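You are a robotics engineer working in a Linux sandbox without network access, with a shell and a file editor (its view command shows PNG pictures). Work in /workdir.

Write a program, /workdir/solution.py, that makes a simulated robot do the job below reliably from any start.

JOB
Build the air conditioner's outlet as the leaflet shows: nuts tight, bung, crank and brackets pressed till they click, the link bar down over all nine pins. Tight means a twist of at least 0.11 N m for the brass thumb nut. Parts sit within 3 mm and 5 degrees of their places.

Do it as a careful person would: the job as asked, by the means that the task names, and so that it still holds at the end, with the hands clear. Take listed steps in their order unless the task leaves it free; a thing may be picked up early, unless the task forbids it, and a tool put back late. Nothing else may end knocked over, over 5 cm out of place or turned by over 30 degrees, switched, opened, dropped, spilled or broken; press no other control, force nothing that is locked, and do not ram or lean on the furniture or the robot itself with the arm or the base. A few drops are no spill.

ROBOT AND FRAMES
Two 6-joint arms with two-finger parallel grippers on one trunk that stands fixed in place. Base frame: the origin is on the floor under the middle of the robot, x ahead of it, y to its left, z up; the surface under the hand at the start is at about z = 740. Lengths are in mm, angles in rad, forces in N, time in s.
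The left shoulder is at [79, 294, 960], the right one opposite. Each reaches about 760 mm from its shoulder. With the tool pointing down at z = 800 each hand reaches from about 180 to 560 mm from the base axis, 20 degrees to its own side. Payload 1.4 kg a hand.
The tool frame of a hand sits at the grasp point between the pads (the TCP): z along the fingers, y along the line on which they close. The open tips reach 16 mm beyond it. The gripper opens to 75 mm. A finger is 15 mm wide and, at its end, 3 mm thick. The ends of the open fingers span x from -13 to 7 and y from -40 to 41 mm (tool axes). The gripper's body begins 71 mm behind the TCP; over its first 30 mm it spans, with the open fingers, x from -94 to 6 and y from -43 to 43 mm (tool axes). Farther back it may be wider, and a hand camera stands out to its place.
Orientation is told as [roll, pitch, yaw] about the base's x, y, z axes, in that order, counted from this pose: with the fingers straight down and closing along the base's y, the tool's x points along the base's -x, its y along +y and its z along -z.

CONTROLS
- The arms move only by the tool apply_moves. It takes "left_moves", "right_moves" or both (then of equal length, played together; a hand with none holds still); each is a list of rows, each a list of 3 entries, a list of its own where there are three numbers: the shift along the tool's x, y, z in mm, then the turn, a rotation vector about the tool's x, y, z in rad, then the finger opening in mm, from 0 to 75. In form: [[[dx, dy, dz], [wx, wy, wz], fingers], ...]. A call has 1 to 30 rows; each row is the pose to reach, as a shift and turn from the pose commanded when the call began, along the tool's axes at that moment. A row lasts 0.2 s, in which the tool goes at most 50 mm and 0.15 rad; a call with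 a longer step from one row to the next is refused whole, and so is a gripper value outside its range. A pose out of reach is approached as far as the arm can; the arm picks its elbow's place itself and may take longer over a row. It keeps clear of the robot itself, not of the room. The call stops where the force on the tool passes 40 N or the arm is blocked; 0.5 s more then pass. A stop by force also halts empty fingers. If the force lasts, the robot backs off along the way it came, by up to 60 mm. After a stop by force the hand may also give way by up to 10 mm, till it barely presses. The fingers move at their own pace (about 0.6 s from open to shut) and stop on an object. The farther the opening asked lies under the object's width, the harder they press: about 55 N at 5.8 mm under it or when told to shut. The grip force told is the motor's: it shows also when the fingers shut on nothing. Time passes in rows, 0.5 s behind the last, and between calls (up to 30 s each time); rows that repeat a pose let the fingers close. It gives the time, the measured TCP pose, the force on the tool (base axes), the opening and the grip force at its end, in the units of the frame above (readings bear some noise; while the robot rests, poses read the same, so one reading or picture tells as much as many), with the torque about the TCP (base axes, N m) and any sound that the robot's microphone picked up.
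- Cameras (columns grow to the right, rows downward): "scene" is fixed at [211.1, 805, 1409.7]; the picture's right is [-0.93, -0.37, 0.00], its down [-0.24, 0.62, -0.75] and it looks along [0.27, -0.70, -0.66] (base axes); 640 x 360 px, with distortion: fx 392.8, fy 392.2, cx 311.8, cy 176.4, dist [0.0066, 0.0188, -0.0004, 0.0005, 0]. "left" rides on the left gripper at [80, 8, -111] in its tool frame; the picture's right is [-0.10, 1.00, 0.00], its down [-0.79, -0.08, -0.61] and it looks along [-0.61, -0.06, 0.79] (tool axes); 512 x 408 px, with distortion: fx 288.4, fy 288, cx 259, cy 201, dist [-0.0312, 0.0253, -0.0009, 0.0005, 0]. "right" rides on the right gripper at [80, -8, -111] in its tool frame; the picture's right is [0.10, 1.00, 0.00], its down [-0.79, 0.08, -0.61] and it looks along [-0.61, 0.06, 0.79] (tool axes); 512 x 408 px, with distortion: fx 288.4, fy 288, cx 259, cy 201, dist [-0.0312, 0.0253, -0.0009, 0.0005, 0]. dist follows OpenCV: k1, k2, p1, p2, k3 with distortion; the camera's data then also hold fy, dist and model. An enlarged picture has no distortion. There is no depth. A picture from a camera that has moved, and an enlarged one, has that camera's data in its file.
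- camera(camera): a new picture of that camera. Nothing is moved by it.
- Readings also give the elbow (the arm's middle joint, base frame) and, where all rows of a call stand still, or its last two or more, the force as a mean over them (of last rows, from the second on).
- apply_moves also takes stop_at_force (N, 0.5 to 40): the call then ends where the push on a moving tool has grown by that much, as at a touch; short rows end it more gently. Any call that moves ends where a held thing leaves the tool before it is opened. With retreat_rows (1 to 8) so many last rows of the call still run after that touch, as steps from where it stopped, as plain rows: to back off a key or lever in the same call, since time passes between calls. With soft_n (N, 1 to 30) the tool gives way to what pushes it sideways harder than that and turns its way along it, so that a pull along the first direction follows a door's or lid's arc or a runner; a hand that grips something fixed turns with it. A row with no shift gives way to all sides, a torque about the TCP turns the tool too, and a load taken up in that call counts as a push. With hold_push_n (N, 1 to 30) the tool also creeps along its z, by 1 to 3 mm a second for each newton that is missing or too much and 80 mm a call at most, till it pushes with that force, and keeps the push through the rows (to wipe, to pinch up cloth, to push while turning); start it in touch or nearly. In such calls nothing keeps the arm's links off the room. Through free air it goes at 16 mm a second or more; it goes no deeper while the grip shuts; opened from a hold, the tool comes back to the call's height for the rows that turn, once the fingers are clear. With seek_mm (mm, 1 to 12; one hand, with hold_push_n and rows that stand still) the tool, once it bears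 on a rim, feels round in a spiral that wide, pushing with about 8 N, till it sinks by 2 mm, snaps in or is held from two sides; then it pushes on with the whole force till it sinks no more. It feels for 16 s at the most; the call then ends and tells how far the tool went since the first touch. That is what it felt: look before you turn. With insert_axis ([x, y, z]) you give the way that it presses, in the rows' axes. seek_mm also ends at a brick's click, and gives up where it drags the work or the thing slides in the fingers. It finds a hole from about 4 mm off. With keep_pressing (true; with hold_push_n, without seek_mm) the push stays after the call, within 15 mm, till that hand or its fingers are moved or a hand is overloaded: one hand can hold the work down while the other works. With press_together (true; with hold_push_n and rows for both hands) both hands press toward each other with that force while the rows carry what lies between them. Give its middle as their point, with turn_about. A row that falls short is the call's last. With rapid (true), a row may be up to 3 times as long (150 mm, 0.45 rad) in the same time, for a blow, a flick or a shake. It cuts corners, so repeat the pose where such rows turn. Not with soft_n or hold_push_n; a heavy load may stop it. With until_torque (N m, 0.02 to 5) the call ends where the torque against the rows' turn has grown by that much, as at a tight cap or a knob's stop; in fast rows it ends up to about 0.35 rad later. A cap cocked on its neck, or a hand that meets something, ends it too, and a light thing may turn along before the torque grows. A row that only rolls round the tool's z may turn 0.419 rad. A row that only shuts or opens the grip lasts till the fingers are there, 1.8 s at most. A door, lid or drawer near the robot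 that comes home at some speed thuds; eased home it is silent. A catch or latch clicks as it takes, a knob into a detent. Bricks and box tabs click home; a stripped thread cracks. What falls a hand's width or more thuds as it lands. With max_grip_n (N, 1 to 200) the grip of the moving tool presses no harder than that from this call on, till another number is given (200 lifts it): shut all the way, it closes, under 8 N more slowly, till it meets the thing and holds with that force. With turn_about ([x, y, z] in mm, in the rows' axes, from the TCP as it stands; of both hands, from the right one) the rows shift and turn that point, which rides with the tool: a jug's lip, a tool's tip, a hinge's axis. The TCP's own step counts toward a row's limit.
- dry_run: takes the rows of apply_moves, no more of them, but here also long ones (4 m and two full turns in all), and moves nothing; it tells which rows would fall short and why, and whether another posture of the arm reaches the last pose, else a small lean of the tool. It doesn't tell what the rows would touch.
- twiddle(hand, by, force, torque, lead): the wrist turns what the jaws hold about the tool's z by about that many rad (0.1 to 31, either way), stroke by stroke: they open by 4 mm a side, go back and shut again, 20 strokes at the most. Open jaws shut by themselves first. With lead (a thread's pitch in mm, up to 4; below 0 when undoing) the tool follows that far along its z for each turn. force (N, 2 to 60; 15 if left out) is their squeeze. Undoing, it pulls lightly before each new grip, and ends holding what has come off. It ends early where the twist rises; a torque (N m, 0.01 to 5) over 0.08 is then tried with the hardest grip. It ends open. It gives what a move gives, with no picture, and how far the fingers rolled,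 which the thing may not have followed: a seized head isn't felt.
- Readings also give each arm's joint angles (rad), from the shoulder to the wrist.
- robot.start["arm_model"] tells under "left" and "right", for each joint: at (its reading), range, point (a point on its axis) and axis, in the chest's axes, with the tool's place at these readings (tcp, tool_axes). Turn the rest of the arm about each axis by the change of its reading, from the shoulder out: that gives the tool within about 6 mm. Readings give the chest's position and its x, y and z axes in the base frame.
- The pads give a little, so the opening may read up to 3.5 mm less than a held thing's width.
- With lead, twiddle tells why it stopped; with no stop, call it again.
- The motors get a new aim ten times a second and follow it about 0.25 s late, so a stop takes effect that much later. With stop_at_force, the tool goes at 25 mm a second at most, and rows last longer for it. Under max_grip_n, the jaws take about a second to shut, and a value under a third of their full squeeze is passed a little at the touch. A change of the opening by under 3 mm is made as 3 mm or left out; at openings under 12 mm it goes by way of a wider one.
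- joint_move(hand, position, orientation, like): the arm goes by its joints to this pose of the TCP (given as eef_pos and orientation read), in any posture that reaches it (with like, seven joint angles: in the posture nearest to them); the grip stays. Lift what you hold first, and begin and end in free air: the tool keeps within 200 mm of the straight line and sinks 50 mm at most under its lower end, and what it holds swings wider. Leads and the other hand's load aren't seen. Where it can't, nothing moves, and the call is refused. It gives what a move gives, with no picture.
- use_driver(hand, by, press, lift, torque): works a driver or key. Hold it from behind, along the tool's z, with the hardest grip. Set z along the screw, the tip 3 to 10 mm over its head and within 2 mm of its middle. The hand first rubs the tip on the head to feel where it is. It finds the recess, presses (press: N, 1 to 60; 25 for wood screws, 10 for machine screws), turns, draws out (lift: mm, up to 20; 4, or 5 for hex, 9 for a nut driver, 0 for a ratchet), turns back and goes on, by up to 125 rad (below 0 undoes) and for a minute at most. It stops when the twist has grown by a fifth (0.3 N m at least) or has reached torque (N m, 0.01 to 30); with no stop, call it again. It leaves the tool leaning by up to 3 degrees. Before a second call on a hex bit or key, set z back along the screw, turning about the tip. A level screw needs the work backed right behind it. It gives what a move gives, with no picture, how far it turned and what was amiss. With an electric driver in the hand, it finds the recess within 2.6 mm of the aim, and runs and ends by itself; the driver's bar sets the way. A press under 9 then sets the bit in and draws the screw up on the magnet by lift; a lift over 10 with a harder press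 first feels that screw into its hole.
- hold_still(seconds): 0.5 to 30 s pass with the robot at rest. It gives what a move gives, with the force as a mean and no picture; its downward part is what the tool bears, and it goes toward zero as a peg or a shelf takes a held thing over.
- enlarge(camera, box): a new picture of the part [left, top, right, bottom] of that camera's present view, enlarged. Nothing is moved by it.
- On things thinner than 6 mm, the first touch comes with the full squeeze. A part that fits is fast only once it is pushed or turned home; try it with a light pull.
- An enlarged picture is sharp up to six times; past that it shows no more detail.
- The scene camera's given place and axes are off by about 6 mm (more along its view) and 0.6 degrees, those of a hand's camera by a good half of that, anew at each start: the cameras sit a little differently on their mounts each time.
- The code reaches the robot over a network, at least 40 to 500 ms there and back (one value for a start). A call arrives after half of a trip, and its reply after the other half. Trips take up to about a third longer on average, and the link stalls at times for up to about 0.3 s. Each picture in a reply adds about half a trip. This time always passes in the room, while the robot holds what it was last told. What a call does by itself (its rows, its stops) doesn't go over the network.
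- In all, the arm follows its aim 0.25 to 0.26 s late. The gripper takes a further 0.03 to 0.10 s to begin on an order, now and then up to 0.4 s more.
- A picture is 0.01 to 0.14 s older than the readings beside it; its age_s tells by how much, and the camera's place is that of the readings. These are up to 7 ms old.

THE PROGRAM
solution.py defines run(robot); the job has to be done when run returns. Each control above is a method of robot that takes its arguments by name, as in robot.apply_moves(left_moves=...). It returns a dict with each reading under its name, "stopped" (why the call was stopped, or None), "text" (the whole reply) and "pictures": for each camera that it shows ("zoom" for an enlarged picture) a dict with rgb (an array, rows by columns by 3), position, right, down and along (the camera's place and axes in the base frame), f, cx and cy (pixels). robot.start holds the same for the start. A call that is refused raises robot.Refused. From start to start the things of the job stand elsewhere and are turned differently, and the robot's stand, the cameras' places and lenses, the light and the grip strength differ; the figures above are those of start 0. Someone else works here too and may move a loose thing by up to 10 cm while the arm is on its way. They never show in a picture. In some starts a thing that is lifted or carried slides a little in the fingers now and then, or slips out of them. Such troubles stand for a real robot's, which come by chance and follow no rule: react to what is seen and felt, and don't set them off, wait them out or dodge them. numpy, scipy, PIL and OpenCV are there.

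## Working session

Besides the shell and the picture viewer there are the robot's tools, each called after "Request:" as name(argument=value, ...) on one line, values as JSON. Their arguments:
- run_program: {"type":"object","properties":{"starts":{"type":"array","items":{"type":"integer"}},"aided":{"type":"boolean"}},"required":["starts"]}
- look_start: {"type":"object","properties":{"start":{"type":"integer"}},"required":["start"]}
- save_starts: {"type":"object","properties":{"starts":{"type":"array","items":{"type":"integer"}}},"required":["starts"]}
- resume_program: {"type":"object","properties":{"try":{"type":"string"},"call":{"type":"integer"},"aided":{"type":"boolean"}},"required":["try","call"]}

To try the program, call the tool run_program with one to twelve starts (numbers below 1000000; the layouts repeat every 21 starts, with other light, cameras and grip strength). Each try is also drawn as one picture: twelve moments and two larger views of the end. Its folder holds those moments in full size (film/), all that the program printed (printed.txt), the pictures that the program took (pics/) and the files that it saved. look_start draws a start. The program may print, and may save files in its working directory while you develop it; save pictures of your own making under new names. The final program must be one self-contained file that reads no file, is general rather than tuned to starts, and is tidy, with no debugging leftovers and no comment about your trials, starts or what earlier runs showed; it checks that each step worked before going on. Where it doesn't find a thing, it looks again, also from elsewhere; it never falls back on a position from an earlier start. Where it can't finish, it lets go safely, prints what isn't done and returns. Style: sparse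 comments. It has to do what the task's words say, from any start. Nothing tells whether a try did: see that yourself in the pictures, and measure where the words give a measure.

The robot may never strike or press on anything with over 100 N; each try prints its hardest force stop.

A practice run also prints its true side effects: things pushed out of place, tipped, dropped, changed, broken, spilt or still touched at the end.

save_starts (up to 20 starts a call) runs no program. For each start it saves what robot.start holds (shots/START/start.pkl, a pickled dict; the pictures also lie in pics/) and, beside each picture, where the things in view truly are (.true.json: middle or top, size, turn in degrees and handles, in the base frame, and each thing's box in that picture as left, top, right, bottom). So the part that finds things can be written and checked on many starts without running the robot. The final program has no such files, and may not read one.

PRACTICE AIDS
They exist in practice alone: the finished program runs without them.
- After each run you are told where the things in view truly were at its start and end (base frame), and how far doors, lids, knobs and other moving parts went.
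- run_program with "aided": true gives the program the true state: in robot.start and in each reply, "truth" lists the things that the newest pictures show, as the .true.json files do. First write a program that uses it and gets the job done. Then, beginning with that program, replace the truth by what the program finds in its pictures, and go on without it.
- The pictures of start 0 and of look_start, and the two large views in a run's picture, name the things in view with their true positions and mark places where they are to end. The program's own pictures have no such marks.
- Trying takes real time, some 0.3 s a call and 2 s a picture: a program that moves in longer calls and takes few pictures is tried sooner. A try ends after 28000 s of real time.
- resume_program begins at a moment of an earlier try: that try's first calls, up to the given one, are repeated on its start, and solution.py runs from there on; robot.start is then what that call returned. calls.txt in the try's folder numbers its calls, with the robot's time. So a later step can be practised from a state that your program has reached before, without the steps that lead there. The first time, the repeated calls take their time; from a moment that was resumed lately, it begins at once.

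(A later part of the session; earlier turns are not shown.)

```bash
cd /workdir; cat src/scene.py
```

```text
# ---------------------------------------------------------------- finding things

GRID_X, GRID_Y, CELL = np.arange(60, 1000, 4.0), np.arange(-720, 800, 4.0), 4.0
Blob = collections.namedtuple('Blob', 'p mm patch middle known')


def colours(view, white):
    hue, sat, val = cv2.split(cv2.cvtColor((view.img / white).astype(np.float32), cv2.COLOR_RGB2HSV))
    hue = (hue + 30) % 360 - 30
    out = np.zeros(hue.shape, np.uint8)
    out[(sat < 0.1) | (sat < 0.25) & (hue > 15) & (hue < 105)] = PALE
    out[(hue >= 105) & (hue < 180) & (sat >= 0.1) & (sat < 0.4)] = MAT
    out[val < 0.3] = DARK
    # Mat and wood keep their tint in the shade.
    red, green, blue = cv2.split(cv2.GaussianBlur((view.img / white).astype(np.float32), (0, 0), 1.0))
    out[(val < 0.3) & (green - (red + blue) / 2 > 0.112 * (green + 0.02))] = MAT
    out[(hue > 17) & (hue < 40) & (sat > 0.3) & (val > 0.2) | (val < 0.3) & (red - blue > 0.35 * (red + 0.02))] = WOOD
    for colour, lo, hi, least in ((BRASS, 34, 62, 0.6), (ORANGE, 15, 28, 0.65), (ORANGE, 15, 26, 0.55),
                                  (RED, -15, 15, 0.5), (BLUE, 200, 230, 0.45)):
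        out[(hue >= lo) & (hue < hi) & (sat > least) & (val > 0.06)] = colour
    # Brass that mirrors wood is as red as wood in the shade.
    reddish = (hue >= 27) & (hue < 34) & (sat > 0.75) & (val > 0.06)
    _, patch = cv2.connectedComponents(((out == BRASS) | reddish).astype(np.uint8))
    share = np.bincount(patch.ravel(), (out == BRASS).ravel()) / np.maximum(np.bincount(patch.ravel()), 1)
    out[share[patch] > 0.2] = BRASS
    return out


def plan_view(views, masks, z):
    """For each cell of the plane at height z, the share of the pictures whose mask covers it."""
    pts = np.stack(np.meshgrid(GRID_X, GRID_Y, [z], indexing='ij'), -1)[:, :, 0]
    share, weight = np.zeros((2,) + pts.shape[:2], np.float32)
    for view, mask in zip(views, masks):
        local = apply(inv(view.T), pts)
        uv = view.pixels(local)
        w = view.free(uv) * (local[..., 2] > 30) * (100 / np.linalg.norm(local, axis=2)) ** 3
        share += w * sample(mask.astype(np.float32), uv)
        weight += w
    return share / (weight + 1e-5)


def oblongs(share, length, width):
    """Places and headings at which an oblong of that size stands out, the plainest first."""
    n = int(math.hypot(length, width) / 2 / CELL) + 7
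    x, y = np.meshgrid(*[np.arange(-n, n + 1) * CELL] * 2, indexing='ij')
    yaws = np.arange(0, math.pi, min(5 * DEG, width / length))
    worth = []
    for a in yaws:
        out = np.maximum(np.abs(x * math.cos(a) + y * math.sin(a)) - length / 2,
                         np.abs(y * math.cos(a) - x * math.sin(a)) - width / 2)
        inside, ring = out < 0, (out > 4) & (out < 22)
        worth.append(cv2.filter2D(share, -1, inside / inside.sum() - ring / ring.sum(), borderType=cv2.BORDER_CONSTANT))
    which, worth = np.argmax(worth, 0), np.max(worth, 0)
    return [shift(GRID_X[i], GRID_Y[j]) @ rot_z(yaws[which[i, j]]) for i, j in peaks(worth, 12, 0.25)]


def best_first(views, kind, T):
    """The pictures, in the order of how much they show of such a thing."""
    return sorted(views, key=lambda v: -silhouette(kind.shape.solids, v, T)[~v.blocked].sum())


def level_pivot(kind, T):
    return pose(kind.middle, T[:3, :3].T)


class Scene:
    """What lies where, as far as the pictures have shown it."""

    def __init__(self, belief):
        self.belief, self.things, self.white, self.base = belief, [], {}, None
        self.bare, self.strange = np.zeros((2, len(GRID_X), len(GRID_Y)), bool)
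        self.outline = oblong(GRID_X[0], GRID_X[-1], GRID_Y[0], GRID_Y[-1])
        self.mistaken, self.right_way = [], 0.0

    def all(self, kind):
        return [t for t in self.things if t.kind is kind]

    def loose(self, kind):
        return [t for t in self.all(kind) if t.seat is None and not t.held]

    def missing(self, kind):
        return len(self.all(kind)) < kind.count

    def wanted(self, kind):
        """Dark patches may pass for vanes, so a few more than there are can be taken in."""
        return len(self.all(kind)) < kind.count + 3 * (kind is VANE and bool(self.loose(kind)))

    def forget(self, thing):
        self.belief.forget(thing)
        if thing in self.things:
            self.things.remove(thing)

    def standing(self, but=None):
        for thing in self.things:
            if thing.seat is not None and thing is not but:
                thing.T = self.base.T @ thing.seat
        return [t for t in self.things if not t.held and t is not but]

    def paint(self, view):
        if view.colours is None:
            white = self.white.get(view.hand)
            white = np.percentile(view.img[~view.blocked], 93, axis=0) if white is None else white
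            view.colours = colours(view, white)
            if not view.load and not any(self.missing(k) for k in KINDS if k.colour == PALE):
                # A vane that mirrors the light is as grey as a pale thing in the shade.
                grey = (view.colours == PALE) & ((view.img / white).max(2) < 0.43) & self.telling(view, PALE)
                for other in [t for t in self.standing() if t.kind.colour == PALE]:
                    grey &= ~silhouette(other.kind.shape.solids, view, other.T, view.f[0] / 25)
                view.colours[grey] = DARK
        return view.colours

    def screens(self, view, thing, T):
        """The other things that may hide some of this one."""
        found = [(BEAM, np.eye(4))] * bool(min(view.T[0, 3], T[0, 3]) < 200)
        tool = view.T @ inv(self.belief.mount(view.hand))
        ray = apply(T, thing.kind.middle) - view.T[:3, 3]
        for other in self.standing(thing) + [t for t in [view.load] if t and t.held and t is not thing]:
            To = tool @ other.T if other.held else other.T
            d = apply(To, other.kind.middle) - view.T[:3, 3]
            beside = np.linalg.norm(d - ray * np.clip(d @ ray / (ray @ ray), 0, 1))
            if beside < other.kind.radius + thing.kind.radius and other.kind is not LEAFLET:
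                found.append((other.kind.shape, To))
        return found

    def weigh(self, view, thing):
        view.T = self.belief.camera(view)
        self.paint(view)
        found = self.belief.match(view, thing, () if thing.held else self.screens(view, thing, thing.T))
        found.shown = found.amount > 8
        found.worth = found.score if found.shown and found.surprise < 60 else -1.0
        return found

    def see(self, view, thing, least=0.55, slip=None):
        """Refines the thing's pose on this picture, if it shows there about as expected or has slipped that far."""
        found = self.weigh(view, thing)
        wary = thing.held and thing.kind in SMALL
        doubtful, better = (0.7, 0.1) if wary else (0.9, 0.05) if thing.held else (0.85, 0.1)
        if slip and found.worth < doubtful:
            origin = np.zeros(3) if thing.held else None
            with self.belief.trial():
                self.belief.loosen(thing, slip, origin)
                wider = self.weigh(view, thing)
            # The farther a small part is to have moved in the fingers, the more of its edges must speak for that.
            turned_by = np.linalg.norm(wider.update[2][3:]) / DEG
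            gain = 1.12 + 0.03 * wider.surprise + 0.01 * turned_by if wary else thing.held
            if (wider.worth > max(found.worth + better, least, 0.6)
                    and wider.worth * wider.amount > gain * found.worth * found.amount):
                self.belief.loosen(thing, slip, origin)
                found = wider
        found.good = found.worth >= least
        if found.good:
            self.belief.accept(view, found)
        return found

    def sort_out(self, view, thing):
        """Only a picture of its end tells how a long part lies; says whether it lay as thought."""
        kind, spread = thing.kind, (5, 2, 1, 0.5, 0.3, 0.5)

        def worth(T):
            with self.belief.trial():
                self.belief.put(thing, T, spread, T)
                found = self.weigh(view, thing)
                shown, blue = (mask & ~view.blocked
                               for mask in (silhouette(kind.shape.solids, view, found.T), view.colours == BLUE))
            return found.worth + ((shown & blue).sum() / max((shown | blue).sum(), 1) if kind is BAR else 0.3)

        poses = [thing.T @ shift(x) @ rot_z(yaw * DEG) for yaw in (0, 180)[:kind.turn // 180]
                 for x in sorted(range(-120, 121, 10), key=abs)]
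        worths = np.array([worth(T) for T in poses])
        as_thought = worths.max() < max(worths[0] + 0.04, 1.0)
        if not as_thought:
            self.belief.put(thing, poses[np.argmax(worths > worths.max() - 0.02)], spread, thing.T)
        return as_thought

    def find_large(self, kind, views, least=0.4, fallen=None):
        """Finds such a thing where it belongs, or where it has fallen onto something of that height."""
        thing = (self.all(kind) + [Thing(kind)])[0]
        masks = []
        for view in views:
            view.T = self.belief.camera(view)
            mask = (self.paint(view) == kind.colour) & self.telling(view, kind.colour)
            for other in self.standing(thing):
                if other.kind.colour == kind.colour and (other.kind is not LEAFLET or kind is not BASE):
                    mask &= ~silhouette(other.kind.shape.solids, view, other.T, 3)
            masks.append(mask)
        aloft = kind in (BAR, LOUVRE)
        rest = TABLE + (15 * aloft if fallen is None else fallen)
        length, width = (420, 130) if kind is LEAFLET else (kind.high - kind.low)[:2]
        share = plan_view(views, masks, rest + (0 if kind is LEAFLET else min(kind.high[2], 15) / 2))
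        if kind is LEAFLET:
            share = cv2.morphologyEx(share, cv2.MORPH_CLOSE, disc(4))
        places = oblongs(share, length, width)
        if kind in BOARDS and thing.T is not None:
            places = [T for T in places if np.linalg.norm((T - thing.T)[:2, 3]) < 140]
        laid = [t.T for t in self.loose(BAR) + self.loose(LOUVRE)]
        if kind is RACK and laid:
            between = shift(*np.mean(laid, 0)[:2, 3]) @ rot_z(heading(laid[0]))
            places = [T for T in places if gap(T, between)[0] < 110][:2] + [between]
        spread = ((14, 6, 7, 10, 4, 3) if fallen is not None else (25, 25, 2, 2, 2, 4) if kind is LEAFLET else
                  (14, 4, 5, 1.5, 1, 2) if aloft else (20, 20, 1.5, 0.5, 0.5, 4))
        best = None
        for place in places[:3] + [T @ shift(*aside) for T in places[:kind.colour == WOOD] for aside in circle(12, 4)]:
            for flip in range(360 // kind.turn % 2 + 1):
                T = raised(place, rest) @ rot_z(flip * math.pi) @ shift(y=-width / 2 * (kind is LEAFLET))
                if thing.T is not None and kind.turn == 360 and T[:3, 0] @ thing.T[:3, 0] < 0 and not aloft:
                    continue
                candidate, agree, amount = Thing(kind), 0.0, 0.0
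                with self.belief.trial():
                    self.belief.put(candidate, T, spread, T)
                    for view in best_first(views, kind, T)[:2]:
                        found = self.belief.match(view, candidate, self.screens(view, thing, T))
                        agree, amount = agree + found.score * found.amount, amount + found.amount
                        if found.score > 0.5:
                            self.belief.accept(view, found)
                if agree / (amount + 10) > least:
                    least, best = agree / (amount + 10), candidate.T
            if least > 0.8:
                break
        if best is None:
            return None
        if aloft or kind is LEAFLET:
            self.belief.put(thing, best, (6, 4, 4, 1.5, 1, 1.5), best)
        else:
            self.belief.put(thing, shift(*best[:2, 3], TABLE) @ rot_z(heading(best)), (10, 10, 0.2, 0.05, 0.05, 2))
        if thing not in self.things:
            self.things.append(thing)
        thing.worth = least
        return thing

    def beneath(self, p):
        """The things that parts can rest on, each with how far p lies within its outline."""
        boards = [t for t in self.things if t.kind in BOARDS]
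        return [(t, (t.kind.high - np.abs(apply(inv(t.T), p)))[:2].min()) for t in boards]

    def on_base(self, thing):
        return any(t.kind is BASE and inside > -10 for t, inside in self.beneath(thing.middle()))

    def floors(self, p):
        """The heights that a part near p may rest at, each with the height of the surface around it."""
        found, covered = [], False
        for thing, inside in self.beneath(p):
            x, y, _ = apply(inv(thing.T), p)
            top = TABLE + BOARDS[thing.kind]
            covered |= inside > 15
            if inside > -15:
                found.append((top, top))
                found += [(TABLE + z, top) for hx, hy, r, z in HOLLOWS.get(thing.kind, ())
                          if math.hypot(x - hx, y - hy) < r + 14]
        return found + [(TABLE, TABLE)] * (not covered)

    def borne(self, p, surface):
        """Whether a surface of that height lies open under p."""
        boards = self.beneath(p)
        if surface == TABLE:
            return all(inside < 0 for _, inside in boards)
        return any(inside > -4 for _, inside in boards)

    def inside(self, p):
        return cv2.pointPolygonTest(np.float32(self.outline), (float(p[0]), float(p[1])), True)

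    def table(self):
        cells = np.zeros(self.bare.shape, np.uint8)
        cv2.fillConvexPoly(cells, np.int32((self.outline - (GRID_X[0], GRID_Y[0])) / CELL)[:, ::-1], 1)
        return cv2.erode(cells, disc(1)) > 0

    def telling(self, view, colour):
        """The pixels at which a part of that colour would stand out."""
        mask = ~view.blocked
        if colour in (PALE, DARK):
            p = view.on_plane(np.stack(np.meshgrid(np.arange(view.w), np.arange(view.h)), -1), TABLE)
            if colour == PALE:
                mask &= sample(np.pad(self.table(), 1).astype(np.uint8),
                               (p[..., 1::-1] - (GRID_Y[0], GRID_X[0])) / CELL + 1) > 0
            mask &= ~silhouette(BEAM.solids, view, np.eye(4), view.f[0] / 30)
        return mask

    def blobs(self, view, colour, but=None):
        """Patches of that colour, of a part's size, that no known thing accounts for."""
        paint, known = self.paint(view), self.telling(view, colour)
        for other in self.standing(but):
            if other.kind.colour == colour:
                known &= ~silhouette(other.kind.shape.solids, view, other.T,
                                     view.f[0] / (25 if other.kind is LEAFLET else 110))
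        mask = ((paint == colour) & known).astype(np.uint8)
        if colour == PALE:
            mask = cv2.morphologyEx(mask, cv2.MORPH_OPEN, disc(1 + view.f[0] / 700))
        found, masks = [], [(cv2.morphologyEx(mask, cv2.MORPH_CLOSE, disc(view.f[0] / 280)), 1.2)]
        for mask, thin in masks:
< truncated lines 291-311 >
...ing=False):
        """The pose of such a part that best explains the patch."""
        cut, uv = view.window(blob.middle, 1.5 * kind.radius / blob.mm, 56)
        target = sample(blob.patch.astype(np.float32), uv) > 0.5
        known = view.free(uv, 0) & (sample(blob.known.astype(np.float32), uv) > 0.5)
        well = silhouette([[apply(t.T, t.kind.shape.well)] for t in self.all(PARTS_BLOCK)], cut, np.eye(4))

        def centre(mask):
            return np.argwhere(mask).mean(0)[::-1] if mask.any() else vec(28, 28)

        def overlap(T, surface):
            mask = silhouette(kind.shape.solids, cut, T, floor=surface)
            if well.any():
                mask |= silhouette(kind.shape.solids, cut, T) & well
            mask &= known
            return (mask & target).sum() / max((mask | target).sum(), 1), centre(mask)

        def guess(rest, yaw, floor, surface):
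            z = floor + apply(rest, kind.middle)[2]
            T = shift(*view.on_plane(blob.middle, z)[:2], floor) @ rot_z(yaw * DEG) @ rest
            T = pose(cut.on_plane(aim, z) - cut.on_plane(overlap(T, surface)[1], z)) @ T
            bonus = 0.1 * min(blob.mm + 0.2, 1) * (rest[2, 2] > 0.99 and kind not in (CRANK, BRACKET))
            bonus -= 0.12 * (not leaning and not self.borne(apply(T, kind.middle), surface))
            return overlap(T, surface)[0] + bonus, bonus, T, (rest, yaw, floor, surface)

        aim = centre(target)
        guesses = [guess(rest, yaw, *floor) for rest in kind.rests + kind.leanings * leaning
                   for floor in self.floors(view.on_plane(blob.middle, TABLE + 8 + apply(rest, kind.middle)[2]))
                   for yaw in range(0, (kind.turn or 1) if abs(rest[2, 2]) > 0.99 else 360, 20)]
        guesses.sort(key=lambda g: -g[0])
        best, tried = None, []
        outside, inside = (cv2.distanceTransform(m.astype(np.uint8), cv2.DIST_L2, 3)
                           for m in (~blob.patch, blob.patch | ~blob.known))
        away = np.where(blob.known, np.where(blob.patch, 0.5 - inside, outside - 0.5), np.nan).astype(np.float32)
        screens = self.screens(view, thing or Thing(kind), guesses[0][2])
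        for share, bonus, T, (rest, yaw, floor, surface) in guesses:
            if share < max(0.4, guesses[0][0] - 0.2) or len(tried) == 8:
                break
            if any(np.abs(T[:3, 1:] - other[:3, 1:]).max(0) @ (1, 1, 0.15) < 0.55 for other in tried):
                continue
            tried.append(T)
            spins = kind.turn or abs(T[2, 2]) < 0.9
            T = max((guess(rest, yaw + d * bool(spins), floor, surface) for d in (0, -7, 7)), key=lambda g: g[0])[2]
            spread = (6, 6, 7, 15, 15, 12) if leaning else (4, 4, 1.5, 1.5, 1.5, 12 if spins else 0.1)
            how = kind.shape, [view], T, spread, level_pivot(kind, T)
            near = fit(*how, np.maximum(kind.radius * vec(0.3, 0.2, 0.14, 0.1, 0.07) / blob.mm, 3), True,
                       screens=screens, away=away, floor=surface - 0.5).T
            near = max(T, near, key=lambda T: overlap(T, surface)[0])
            reaches = [r for r in (14, 9, 6, 4) if r < 2.5 / blob.mm] + [3, 2, 2]
            found = fit(*how, reaches, dark=kind.dark, screens=screens, start=near)
            found.worth = overlap(found.T, surface)[0] + 0.6 * found.score + bonus
            if kind is MOTOR:
                shaft = silhouette(kind.shape.solids[-1:], view, found.T, 1)
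                found.worth += 0.15 if (view.colours[shaft] == BRASS).sum() > 0.06 * shaft.sum() else -0.15
            found.rest, found.floor = rest, floor
            if best is None or found.worth > best.worth:
                best = found
        return best

    def unexplained(self, view, but=None):
        """The picture's grain, less that of the base and of the things that are known."""
        base, grow = self.base.T, view.f[0] / 80
        plate = silhouette(BASE.shape.solids[:1], view, base).astype(np.uint8)
        known = cv2.morphologyEx(plate, cv2.MORPH_GRADIENT, disc(grow)) > 0
        known |= silhouette(BASE.shape.solids[1:] + [LABEL], view, base, grow)
        for other in [t for t in self.standing(but) if t.kind not in BOARDS]:
            known |= silhouette(other.kind.shape.solids, view, other.T, grow)
        return view.grain() * ~known[..., None]

    def marks(self, view):
        """The places on the base's plate with the most edges that nothing accounts for."""
        plate = np.stack(np.meshgrid(np.arange(-204, 205, 2), np.arange(-62, 63, 2), [5]), -1)[:, :, 0]
        pts = apply(self.base.T, plate)
        edges, uv = np.float32(np.linalg.norm(self.unexplained(view), axis=2) > 0.8), view.project(pts)
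        busy = cv2.GaussianBlur(sample(edges, uv) * view.free(uv), (0, 0), 5, borderType=cv2.BORDER_CONSTANT)
        return [pts[cell] for cell in peaks(busy, 8, 0.12)[:2]]

    def trace(self, view, kind, p, thing=None):
        """A pale part on the pale plate shows only by its edges: the pose in line with p that best explains them."""
        floor, grain, finds = TABLE + BOARDS[BASE], self.unexplained(view, thing), []
        screens, cov = self.screens(view, thing or Thing(kind), pose(p)), np.diag((vec(6, 6, 2, 3, 3, 7) * MM_DEG) ** 2)
        for rest in kind.rests + kind.leanings:
            if rest is kind.leanings[0] and any(f.worth > 1.2 for f in finds):
                break
            middle = view.on_plane(view.project(p), floor + apply(rest, kind.middle)[2])
            for yaw in range(0, 180 if abs(rest[2, 2]) > 0.99 else 360, 20):
                T = shift(*middle[:2], floor) @ rot_z(yaw * DEG) @ rest
                found = locate(kind.shape, view, T, cov, level_pivot(kind, T), tries=0, screens=screens)
                _, uv, n, length, _ = edge_points(kind.shape, view, found.T, screens=screens)
                if found.amount > 15 and len(uv):
                    alike = (sample(grain, uv[None])[0] * doubled(n)).sum(1) @ length / length.sum()
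                    found.worth, found.rest, found.floor = 0.25 + 0.6 * found.score + alike, rest, floor
                    finds += [found] * bool(found.worth > 1)
        return sorted(finds, key=lambda f: -f.worth)[:1]

    def taken(self, kind, T, but=None):
        """Whether a like part is known to be there."""
        p = apply(T, kind.middle)
        for other in [t for t in self.standing(but) if t.kind in SMALL and t.kind.colour == kind.colour]:
            sure = other.seat is not None or other in self.belief.things
            if np.linalg.norm((other.middle() - p)[:2 + sure]) < (0.4 if sure else 0.8) * kind.radius + 8 * (not sure):
                return True
        return False

    def find_small(self, views, leaning=False):
        """Adds the parts that are still missing."""
        for view in views:
            view.T = self.belief.camera(view)
        for colour in sorted({k.colour for k in SMALL if self.wanted(k)}):
            patches = [(view, blob) for view in views for blob in self.blobs(view, colour)]
            finds = []
            for view, blob in sorted(patches, key=lambda vb: vb[1].mm):
                covered = ((silhouette(k.shape.solids, view, f.T) & blob.patch).sum()
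                           for k, f in finds if f.worth > 1.3)
                if any(n > 0.3 * blob.patch.sum() for n in covered):
                    continue
                for kind in (k for k in SMALL if k.colour == colour and self.wanted(k)):
                    found = self.identify(view, kind, blob, leaning=leaning)
                    if found and found.score > 0.5 and self.inside(found.T[:3, 3]) > -8:
                        found.worth -= 0.002 * max(gap(found.T, self.base.T)[0] - 520, 0)
                        finds += [(kind, found)] * bool(found.worth > 0.9)
            if leaning and colour == PALE:
                finds += [(kind, found) for view in views for p in self.marks(view) for kind in (MOTOR, BRACKET)
                          if self.wanted(kind) for found in self.trace(view, kind, p)]
            for kind, found in sorted(finds, key=lambda kf: -kf[1].worth):
                thing = Thing(kind, found.T)
                doubt = 0.2 * sum(k is kind and np.linalg.norm(thing.middle() - p) < 0.8 * kind.radius + 8
                                  for k, p in self.mistaken)
                apart = all(np.linalg.norm((thing.middle() - t.middle())[:2]) > 35 for t in self.all(kind))
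                least = min(0.9 + doubt, 1.3) if self.missing(kind) else 1.25 + doubt if apart else np.inf
                if self.wanted(kind) and not self.taken(kind, found.T) and found.worth > least:
                    thing.worth = found.worth
                    self.things.append(thing)

    def gone(self, view, thing):
        """Whether the picture shows the thing's place without it."""
        mask = silhouette(thing.kind.shape.solids, view, thing.T)
        whole, (u, v) = mask.sum(), view.project(thing.middle())
        if not (0 < u < view.w and 0 < v < view.h and whole > 40 and gap(view.T, thing.T)[0] < 480):
            return False
        mask &= ~view.blocked
        for shape, T in self.screens(view, thing, thing.T):
            if T[2, 3] + shape.corners[:, 2].max() > TABLE + 26:
                mask &= ~silhouette(shape.solids[1:] if shape is BASE.shape else shape.solids, view, T)
        near = silhouette(thing.kind.shape.solids, view, thing.T, view.f[0] / 30 * (thing.kind in SMALL))
        return mask.sum() > 0.7 * whole and (near & (self.paint(view) == thing.kind.colour)).sum() < 0.2 * whole

    def turn_round(self, view, board):
        """The parts block's ends differ only by their holes, which parts may have hidden at first."""
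        T, score = board.T, self.weigh(view, board).score
        board.T = T @ rot_z(math.pi)
        self.right_way += score - self.weigh(view, board).score
        if self.right_way < -0.1:
            self.right_way = -self.right_way
        else:
            board.T = T

    def review(self, view):
        """Brings the scene up to date with one wide picture."""
        for board in [t for t in self.things if t.kind in (BASE, VANE_BLOCK, PARTS_BLOCK)]:
            if (silhouette(board.kind.shape.solids[:1], view, board.T) & ~view.blocked).sum() > 6000:
                if board.kind is PARTS_BLOCK:
                    self.turn_round(view, board)
                if not self.see(view, board, 0.7).good and board.kind is not BASE:
                    self.see(view, board, 0.85, (15, 15, 0, 0, 0, 3))
        for thing in [t for kind in SMALL for t in self.loose(kind) if self.gone(view, t)]:
            self.forget(thing)
        self.find_small([view])

    def examine(self, view, thing):
        """Finds out anew, from a close picture, how a small part lies; its worth tells how plain that is."""
        kind = thing.kind
        blobs = [b for b in self.blobs(view, kind.colour, thing)
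                 if np.linalg.norm((b.p - thing.middle())[:2]) < kind.radius + 25]
        finds = []
        for leaning in (False, True):
            if all(f.worth < 1.35 for f in finds):
                for found in [f for f in (self.identify(view, kind, b, thing, leaning) for b in blobs) if f]:
                    found.worth -= 0.06 * leaning
                    finds += [found] * bool(found.worth > 0.95 and not self.taken(kind, found.T, thing))
        if kind.colour == PALE and all(f.worth < 1.2 for f in finds) and self.on_base(thing):
            finds += [f for f in self.trace(view, kind, thing.middle(), thing) if not self.taken(kind, f.T, thing)]
        spin = 4 if kind.turn or abs(thing.T[2, 2]) < 0.9 else 0.1
        ways, least, worth = [(thing.T, (6, 6, 1.5, 2, 2, 1.5 * spin), 0.0)], 0.62 if kind is MOTOR else 0.72, 0.0
        if finds:
            found = max(finds, key=lambda f: f.worth - 0.01 * gap(f.T, thing.T)[0])
            turn = found.T @ inv(found.rest)
            flat = shift(*turn[:2, 3], found.floor) @ rot_z(heading(turn)) @ found.rest
            stands = found.rest[2, 2] > 0.99
            spin, least, worth = 0.1 if stands and not kind.turn else 4, 0.55, found.worth
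            ways = [(found.T, (4, 4, 5, 8, 8, spin), 0.0)]
            if any(found.rest is rest for rest in kind.rests):
                ways.append((flat, (4, 4, 0.4, 0.4, 0.4, spin) if stands else (4, 4, 0.7, 1.5, 1.5, spin), 0.07))
        if kind is MOTOR:
            ways += [(T @ rot_z(math.pi), *rest) for T, *rest in ways]
        scores = []
        for T, spread, bonus in ways:
            with self.belief.trial():
                self.belief.put(thing, T, spread)
                scores.append(self.see(view, thing, 0).score + bonus)
        T, spread, at_rest = ways[np.argmax(scores)]
        self.belief.put(thing, T, spread)
        thing.worth = worth if at_rest else min(worth, 1.0)
        return self.see(view, thing, least).good

    def study(self, views):
        """Makes what it can of a set of pictures."""
        for view in views:
            if self.base is None:
                self.base = self.find_large(BASE, [view], 0.75)
                if self.base:
                    self.see(view, self.base)
        if self.base is None:
            return
        plates = {v: silhouette(BASE.shape.solids[:1], v, self.base.T) for v in views}
        for view in sorted(views, key=lambda v: -plates[v].sum()):
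            view.T = self.belief.camera(view)
            plate = silhouette(BASE.shape.solids[:1], view, self.base.T) & ~view.blocked
            if plate.sum() > 2500 and self.see(view, self.base, 0.8).good and view.hand not in self.white:
                plate = silhouette(BASE.shape.solids[:1], view, self.base.T) & ~view.blocked
                self.white[view.hand] = np.percentile(view.img[plate], 70, axis=0)
            view.colours = None
        self.bare |= plan_view(views, [self.paint(v) == MAT for v in views], TABLE) > 0.6
        cells = np.argwhere(cv2.morphologyEx(self.bare.astype(np.uint8), cv2.MORPH_OPEN, disc(3)))
        if len(cells):
            self.outline = cv2.boxPoints(cv2.minAreaRect(np.float32(cells * CELL + (GRID_X[0], GRID_Y[0]))))
        for kind in (LOUVRE, BAR, RACK, VANE_BLOCK, PARTS_BLOCK, LEAFLET):
            thing = self.missing(kind) and self.find_large(kind, views)
            for view in best_first(views, kind, thing.T) if thing else ():
                self.see(view, thing, 0.7)
        covered = plan_view(views, [~np.isin(self.paint(v), (MAT, DARK, 0)) for v in views], TABLE + 8) > 0.8
        self.find_small(views)
        covered = covered.astype(np.uint8)
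        for thing in self.standing():
            cells = (apply(thing.T, thing.kind.shape.corners)[:, :2] - (GRID_X[0], GRID_Y[0])) / CELL
            hull = cv2.convexHull(np.int32(cells[:, ::-1]))
            cv2.fillConvexPoly(covered, hull, 0)
            cv2.polylines(covered, [hull], True, 0, 12)
        self.strange = (cv2.morphologyEx(covered, cv2.MORPH_OPEN, disc(4)) > 0) & self.table()
```

```bash
cd /workdir; sed -n 1,330p src/job.py
```

```text
# ---------------------------------------------------------------- the job

PARKED = ((220, 500, 990), 30)
FINGER_VIEWS = (((420, 100, 900), -10, 10), ((400, 200, 900), -30, 10), ((440, 40, 900), -20, 20))
SURVEY = (((400, 150, 980), -10, 10), ((480, 40, 1000), -50, 20, 20), ((450, 250, 1000), -60, 10, 10),
          ((400, 170, 990), -80, -10, 10), ((310, 240, 990), -40), ((215, 200, 980), -90),
          ((420, 440, 1010), -80, -20, 10), ((460, 390, 990), 110, -10, -10), ((370, 320, 980), 120, 0, -10),
          ((215, 330, 980), 90))
SNAP_TRAVEL = {BUNG: 4.5, CRANK: 3.0, BRACKET: 3.0}
# Where a hole is sought, along and across the camera's line of sight, which the pictures tell least about.
NUDGES = ((0, 0), (0, 0), (-2.2, 0), (1.8, 0), (-4.4, 0), (0, 1.3), (0, -1.3), (3.8, 0), (-1, 0))
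# Sideways shift and rise, counted from the rim, of a part that feels for its hole.
SPIRAL = ([((0.5 + i / 18) * circle(1, 6)[i % 6], 0.5 - i / 8) for i in range(24)] +
          [(np.zeros(2), z) for z in (-3, -3.7, -4.4, -5, -5.1, -5)])
# A nut is drawn up to this twist, under this push, in turns of so many degrees, once it is this near its seat.
TIGHT, LEAN, WRENCHES, SNUG_AT = 0.18, 16.0, (11, 14, 17), 1.8
VANE_PIN = shift(0, 17, 58)
AXES = np.vstack([np.eye(3), -np.eye(3)])


class Trouble(Exception):
    """Something didn't go as it was meant to."""


def mirrored(hand, p, yaw, pitch=0, roll=0):
    s = SIDE[hand]
    return aimed((p[0], p[1] * s, p[2]), yaw * s, pitch, roll * s)


def surroundings(kind, T, margin):
    box = np.stack(np.meshgrid(*zip(kind.low - margin, kind.high + margin)), -1).reshape(-1, 3)
    return apply(T, box)


def misfit(kind, T, goal):
    """How far the part's foot lies beside its goal and over it, each at worst."""
    outline = oblong(kind.low[0], kind.high[0], kind.low[1], kind.high[1])
    foot = level(outline * (1 if kind in (BAR, LOUVRE) else 0.5), 0)
    d = apply(T, foot) - apply(goal, foot)
    return np.hypot(d[:, 0], d[:, 1]).max(), d[:, 2].max()


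def near_end(kind, T, hand):
    ends = apply(T, [(side * (kind.high[0] - 30), 0, 5) for side in (1, -1)])
    return min(ends, key=lambda p: shoulder_distance(hand, p))


def in_place(kind, T, seat):
    d = inv(seat) @ T
    yaw = wrap(heading(d) / DEG, kind.turn) if kind.turn else 0
    beside, over = misfit(kind, d, rot_z(heading(d) - yaw * DEG))
    if kind is LOUVRE:
        # Once it is down between the brackets' prongs, it can be off only lengthwise.
        return abs(d[0, 3]) < 4.5 and beside < 8 and over < 7
    widest, highest = {NUT: (2.7, 2.5 + LEFT_AT[NUT]), BAR: (3.2, 3.6)}.get(kind, (2.7, 2.5))
    return beside < widest and over < highest and abs(yaw) < 4 and tilt(d) < 4.5 * DEG


class Job:
    def __init__(self, robot):
        self.belief = Belief(robot.start)
        self.scene = Scene(self.belief)
        self.planner = Planner(self.scene)
        self.arms = {hand: Arm(robot, hand, self.belief) for hand in SIDE}
        self.lost, self.searches = collections.defaultdict(list), -1
        self.busy = sorted(SIDE, key=lambda hand: abs(self.arms[hand].read[1, 3]))

    # ------------------------------------------------------------ getting about

    def use(self, hand):
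        """That arm, with the other one out of its way."""
        for other in [h for h in self.busy if h != hand]:
            self.travel(self.arms[other], mirrored(other, *PARKED), 75)
            self.busy.remove(other)
        self.busy = [hand] * (hand is not None)
        return self.arms.get(hand)

    def travel(self, arm, T, opening=None):
        for _ in range(3):
            way = self.planner.way(arm, T, opening or 0)
            if arm.swing(way[:-1]) and arm.swing(way[-1:], 4, opening):
                return arm.trim()
            if arm.held:
                self.check_load(arm)
        raise Trouble('the arm was stopped on its way')

    def go(self, arm, T, step, stir=0, **how):
        if not arm.line(T, step, stir, **how):
            if arm.held:
                self.check_load(arm)
            raise Trouble('the arm was stopped')

    def hover(self, arm, T, step=6, **how):
        self.go(arm, T, step, 6, **how)
        if arm.force[2] < 4:
            arm.trim()

    def hit(self, arm, T):
        """Brings the tool to T, and rather a little too low than too high."""
        lower = 0.0
        for _ in range(4):
            miss = (arm.pose() - T)[:3, 3]
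            if np.hypot(*miss[:2]) < 0.9 and -1.5 < miss[2] < 0.4 + lower / 2:
                return
            lower = np.clip(lower + 0.6 * miss[2], 0, 1.5)
            self.go(arm, raised(T, -lower), 2, 5)

    # ------------------------------------------------------------ looking

    def calibrate(self, arm):
        for view in FINGER_VIEWS:
            self.travel(arm, mirrored(arm.hand, *view), 75)
            views = [arm.look()] + [arm.look(apply(arm.pose(), [(0, y, 4)]), 4) for y in (-38, 38)]
            if self.belief.match_fingers(arm.hand, views):
                return
        raise Trouble('the fingers do not show in their camera')

    def survey(self, first=False, doubted=()):
        """Looks all over the table; the loose things of the doubted kinds are found anew."""
        views = []
        for hand in sorted(SIDE, key=lambda h: h not in self.busy):
            arm = self.use(hand)
            if first:
                self.calibrate(arm)
            for view in SURVEY:
                self.travel(arm, mirrored(hand, *view), 75)
                views.append(arm.look())
        for thing in [t for kind in doubted for t in self.scene.loose(kind)]:
            self.scene.forget(thing)
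        self.scene.study(views)
        if self.scene.base is None:
            raise Trouble('the base was not found')

    def approach(self, hand, p, which=0, wide=False):
        """Brings a camera, if it can be that hand's, close to p; which tells from which side."""
        options, hands = [], sorted(SIDE, key=lambda h: h != hand)
        for short in range(0, 400, 60):
            for hand in hands:
                if len(options) <= which:
                    near = p + short * unit((root(hand) - p) * (1, 1, 0))
                    options += [(hand, T) for T in self.planner.vantages(hand, near, wide)]
            if options:
                break
        else:
            raise Trouble('no camera gets near enough')
        hand, T = options[which % len(options)]
        arm = self.use(hand)
        self.travel(arm, T, 75)
        return arm

    def spot(self, view, board, slip=None, but=None):
        """Whether the board shows in the picture; where the louvre hides the base, the link bar stands in for it."""
        good = False
        if board.kind is BASE and any(t.held or t.seat is not None for t in self.scene.all(LOUVRE)):
            for bar in [t for t in self.scene.all(BAR) if t.seat is not None and t is not but]:
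                self.belief.put(bar, board.T @ bar.seat, (0.7, 0.5, 0.5, 1, 0.2, 0.15), board.T, board)
                good = self.scene.see(view, bar, 0.7).good
                self.belief.forget(bar)
        return self.scene.see(view, board, 0.6, None if good else slip).good or good

    def sight(self, arm, board):
        """Makes sure of where the base or a block lies; says whether it shows from here, about where it was."""
        self.belief.loosen(board, (1.5, 1.5, 0, 0, 0, 0.5))
        if self.spot(arm.look(), board, (8, 8, 0, 0, 0, 3)):
            return True
        for view in SURVEY[:4]:
            self.travel(arm, mirrored(arm.hand, *view))
            view = arm.look()
            if self.scene.see(view, board, 0.8, (8, 8, 0, 0, 0, 3)).good:
                break
            if self.scene.find_large(board.kind, [view], 0.6) and self.scene.see(view, board, 0.65).good:
                break
        return False

    def inspect(self, thing, hand):
        """Makes sure where and how a loose part lies; what isn't plain must be borne out from another side."""
        kind, guessed = thing.kind, False
        for which in range(4 if kind in SMALL else 2):
            arm = self.approach(hand, thing.middle(), which)
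            view = arm.look()
            self.scene.review(view)
            if thing not in self.scene.things:
                break
            if kind not in SMALL:
                self.belief.loosen(thing, (4, 4, 1, 0.5, 0.3, 1))
                found = self.scene.see(view, thing, 0.7)
                if found.worth > 0.5 and self.find_end(thing, hand) or found.good:
                    return
                continue
            view = arm.look(thing.middle() + (kind.radius + 18) * AXES, 4)
            if thing.lodged:
                self.belief.loosen(thing, (2, 2, 0.2, 0.3, 0.3, 4))
            if (thing.lodged or guessed) and self.scene.see(view, thing, 0.62 if guessed else 0.7).good:
                return
            guessed = self.scene.examine(view, thing)
            if guessed and (thing.worth > 1.25 or which == 3):
                return
        self.scene.mistaken.append((kind, thing.middle()))
        self.scene.forget(thing)
        raise Trouble('the %s is not where it seemed to be' % kind.name)

    def find_end(self, thing, hand):
        """Says whether the long part's end shows, once it has been sorted out."""
        for _ in range(3):
            view = self.approach(hand, near_end(thing.kind, thing.T, hand)).look()
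            as_thought = self.scene.sort_out(view, thing)
            shows = self.scene.see(view, thing, 0.7).good
            if as_thought:
                break
        return shows

    def seek(self, kind, p):
        self.searches += 1
        view = self.approach(nearest_hand(p), p, self.searches % 4, True).look()
        self.scene.review(view)
        if kind in SMALL:
            self.scene.find_small([view], True)
        else:
            any(self.scene.find_large(kind, [view], 0.7, fallen) for fallen in (None, 6, 28, 62))

    def search(self, kind):
        """Looks for a missing part around where one was lost, then all over the table, then along the base."""
        for p in self.lost[kind][::-1][:2] * 2:
            if self.scene.missing(kind):
                self.seek(kind, p)
        if not self.scene.loose(kind):
            self.survey()
        for x in (-130, 0, 130):
            if not self.scene.loose(kind):
                self.seek(kind, apply(self.scene.base.T, (x, 0, 0)))

    def check_load(self, arm, view=None, touched=True):
        """Sees how the part sits in the fingers now; it turns far only where it has touched something."""
        thing = arm.held
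        if arm.dropped or arm.width < arm.grip_width / 2:
            self.belief.reframe(thing, arm.hand, arm.q, arm.pose(), False)
            self.scene.forget(thing)
            arm.held = None
            arm.line(raised(arm.pose(), 30), 8, 2)
            raise Trouble('the %s has slipped out of the fingers' % thing.kind.name)
        view = view or arm.look(surroundings(thing.kind, arm.pose() @ thing.T, 8))
        self.belief.loosen(thing, (0.15, 0.05, 0.15, 0.1, 0.4, 0.1), np.zeros(3))
        return self.scene.see(view, thing, 0.5, (3, 0.3, 3, 1, 8 if touched else 3, 1))

    def read_seat(self, arm, thing, guess):
        """Where the part sits on the base as this camera sees it, or None if it doesn't show there."""
        base, kind = self.scene.base, thing.kind
        view = arm.look(surroundings(kind, base.T @ guess, 16), 4)
        self.spot(view, base, but=thing)
        spread = (1.5, 1.5, 3, 1.5, 1.5, 4 if kind.turn else 0.1) if kind in SMALL else (1.5, 1.5, 3, 2, 0.8, 0.4)
        self.belief.put(thing, base.T @ guess, spread, base.T, base)
        if kind is LOUVRE:
            self.scene.sort_out(view, thing)
        found = self.scene.see(view, thing, 0.6, (0, 0, 0, 0, 0, 20) if kind in (VANE, CRANK) else None)
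        return inv(base.T) @ thing.T if found.good else None

    def measure(self, hand, thing, guess, seat):
        """The part's pose on the base; a doubtful one is looked at again from elsewhere."""
        sits = None
        for which in range(-1, 3):
            T = self.scene.base.T @ guess
            p = near_end(LOUVRE, T, hand) if thing.kind is LOUVRE else apply(T, thing.kind.middle)
            if which >= 0 or hand in self.busy and self.arms[hand].sees(p):
                arm = self.arms[hand] if which < 0 else self.approach(hand, p, which)
                seen = self.read_seat(arm, thing, guess) if self.sight(arm, self.scene.base) else None
                if seen is not None and (sits is not None or in_place(thing.kind, seen, seat)):
                    return seen
                sits = sits if seen is None else seen
        return sits

    # ------------------------------------------------------------ picking and placing

    def grasp(self, arm, thing, leg):
        kind, grip = thing.kind, thing.T @ leg.G
        opening = self.planner.opening(thing, grip, leg.first_clear)
        clear = apply(thing.T, kind.shape.corners)[:, 2].max() - apply(grip, CLOUD)[:, 2].min() + 5
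        self.travel(arm, raised(grip, clear + 25), min(leg.width + 40, 75))
        for rise in (clear, 0):
            found = self.scene.see(arm.look(surroundings(kind, thing.T, 15), 4), thing, 0.45)
            if found.shown and not found.good:
                raise Trouble('the %s does not lie as it did' % kind.name)
            if rise:
                self.hover(arm, raised(thing.T @ leg.G, rise), 12, opening=opening)
        self.go(arm, thing.T @ leg.G, 5, 6)
        self.scene.see(arm.look(surroundings(kind, thing.T, 8)), thing)
        self.hit(arm, thing.T @ leg.G)
        self.belief.reframe(thing, arm.hand, arm.q, arm.pose(), True)
        arm.held, arm.dropped, arm.clicked, thing.lodged = thing, False, False, False
        arm.fingers(0, max_grip_n=200)
        arm.grip_width = arm.width
        centre = apply(thing.T, leg.centre)
        thing.T = shift(y=-centre[1]) @ thing.T
        self.belief.loosen(thing, (0.4, 0.2, 0.4, 1, 2, 1.5), centre)
        if not -3.6 < arm.width - leg.width < 1.5 or arm.width < 0.7:
            self.release(arm, max(leg.first_clear, arm.width))
            raise Trouble('the fingers did not close on the %s' % kind.name)

    def lift(self, arm, leg):
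        start, kind = arm.pose(), arm.held.kind
        self.go(arm, raised(start, 14), 3.5)
        self.go(arm, raised(start, 40), 13, 2)
        found = self.check_load(arm)
        if found.amount > 25 and found.score < 0.25:
            self.go(arm, raised(start, 14), 13)
            arm.line(start, 3.5, 2)
            self.release(arm, leg.first_clear)
            raise Trouble('the %s has turned in the fingers' % kind.name)

    def release(self, arm, clear):
        thing, T = arm.held, arm.pose()
        self.belief.reframe(thing, arm.hand, arm.q, T, False)
        self.belief.loosen(thing, (1, 1, 2, 2, 2, 2 * bool(thing.kind.turn)))
        arm.held = None
        arm.fingers(self.planner.opening(thing, T, clear), 2)
        arm.line(raised(T, 35), 7, 2)

    def watch(self, arm, anchor, goal, touched=False):
        """One picture of the held part together with where it is to go."""
        thing = arm.held
        view = arm.look(np.vstack([surroundings(thing.kind, T, 14) for T in (arm.pose() @ thing.T, goal)]), 3.5)
        if anchor:
            self.spot(view, anchor, (2, 2, 0, 0, 0, 0.5))
        self.check_load(arm, view, touched)

    def place(self, arm, site, onto):
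        """Lowers the held part onto the site, or into it."""
        thing, kind, entry = arm.held, arm.held.kind, site.entry
        seated = site.anchor is self.scene.base
```

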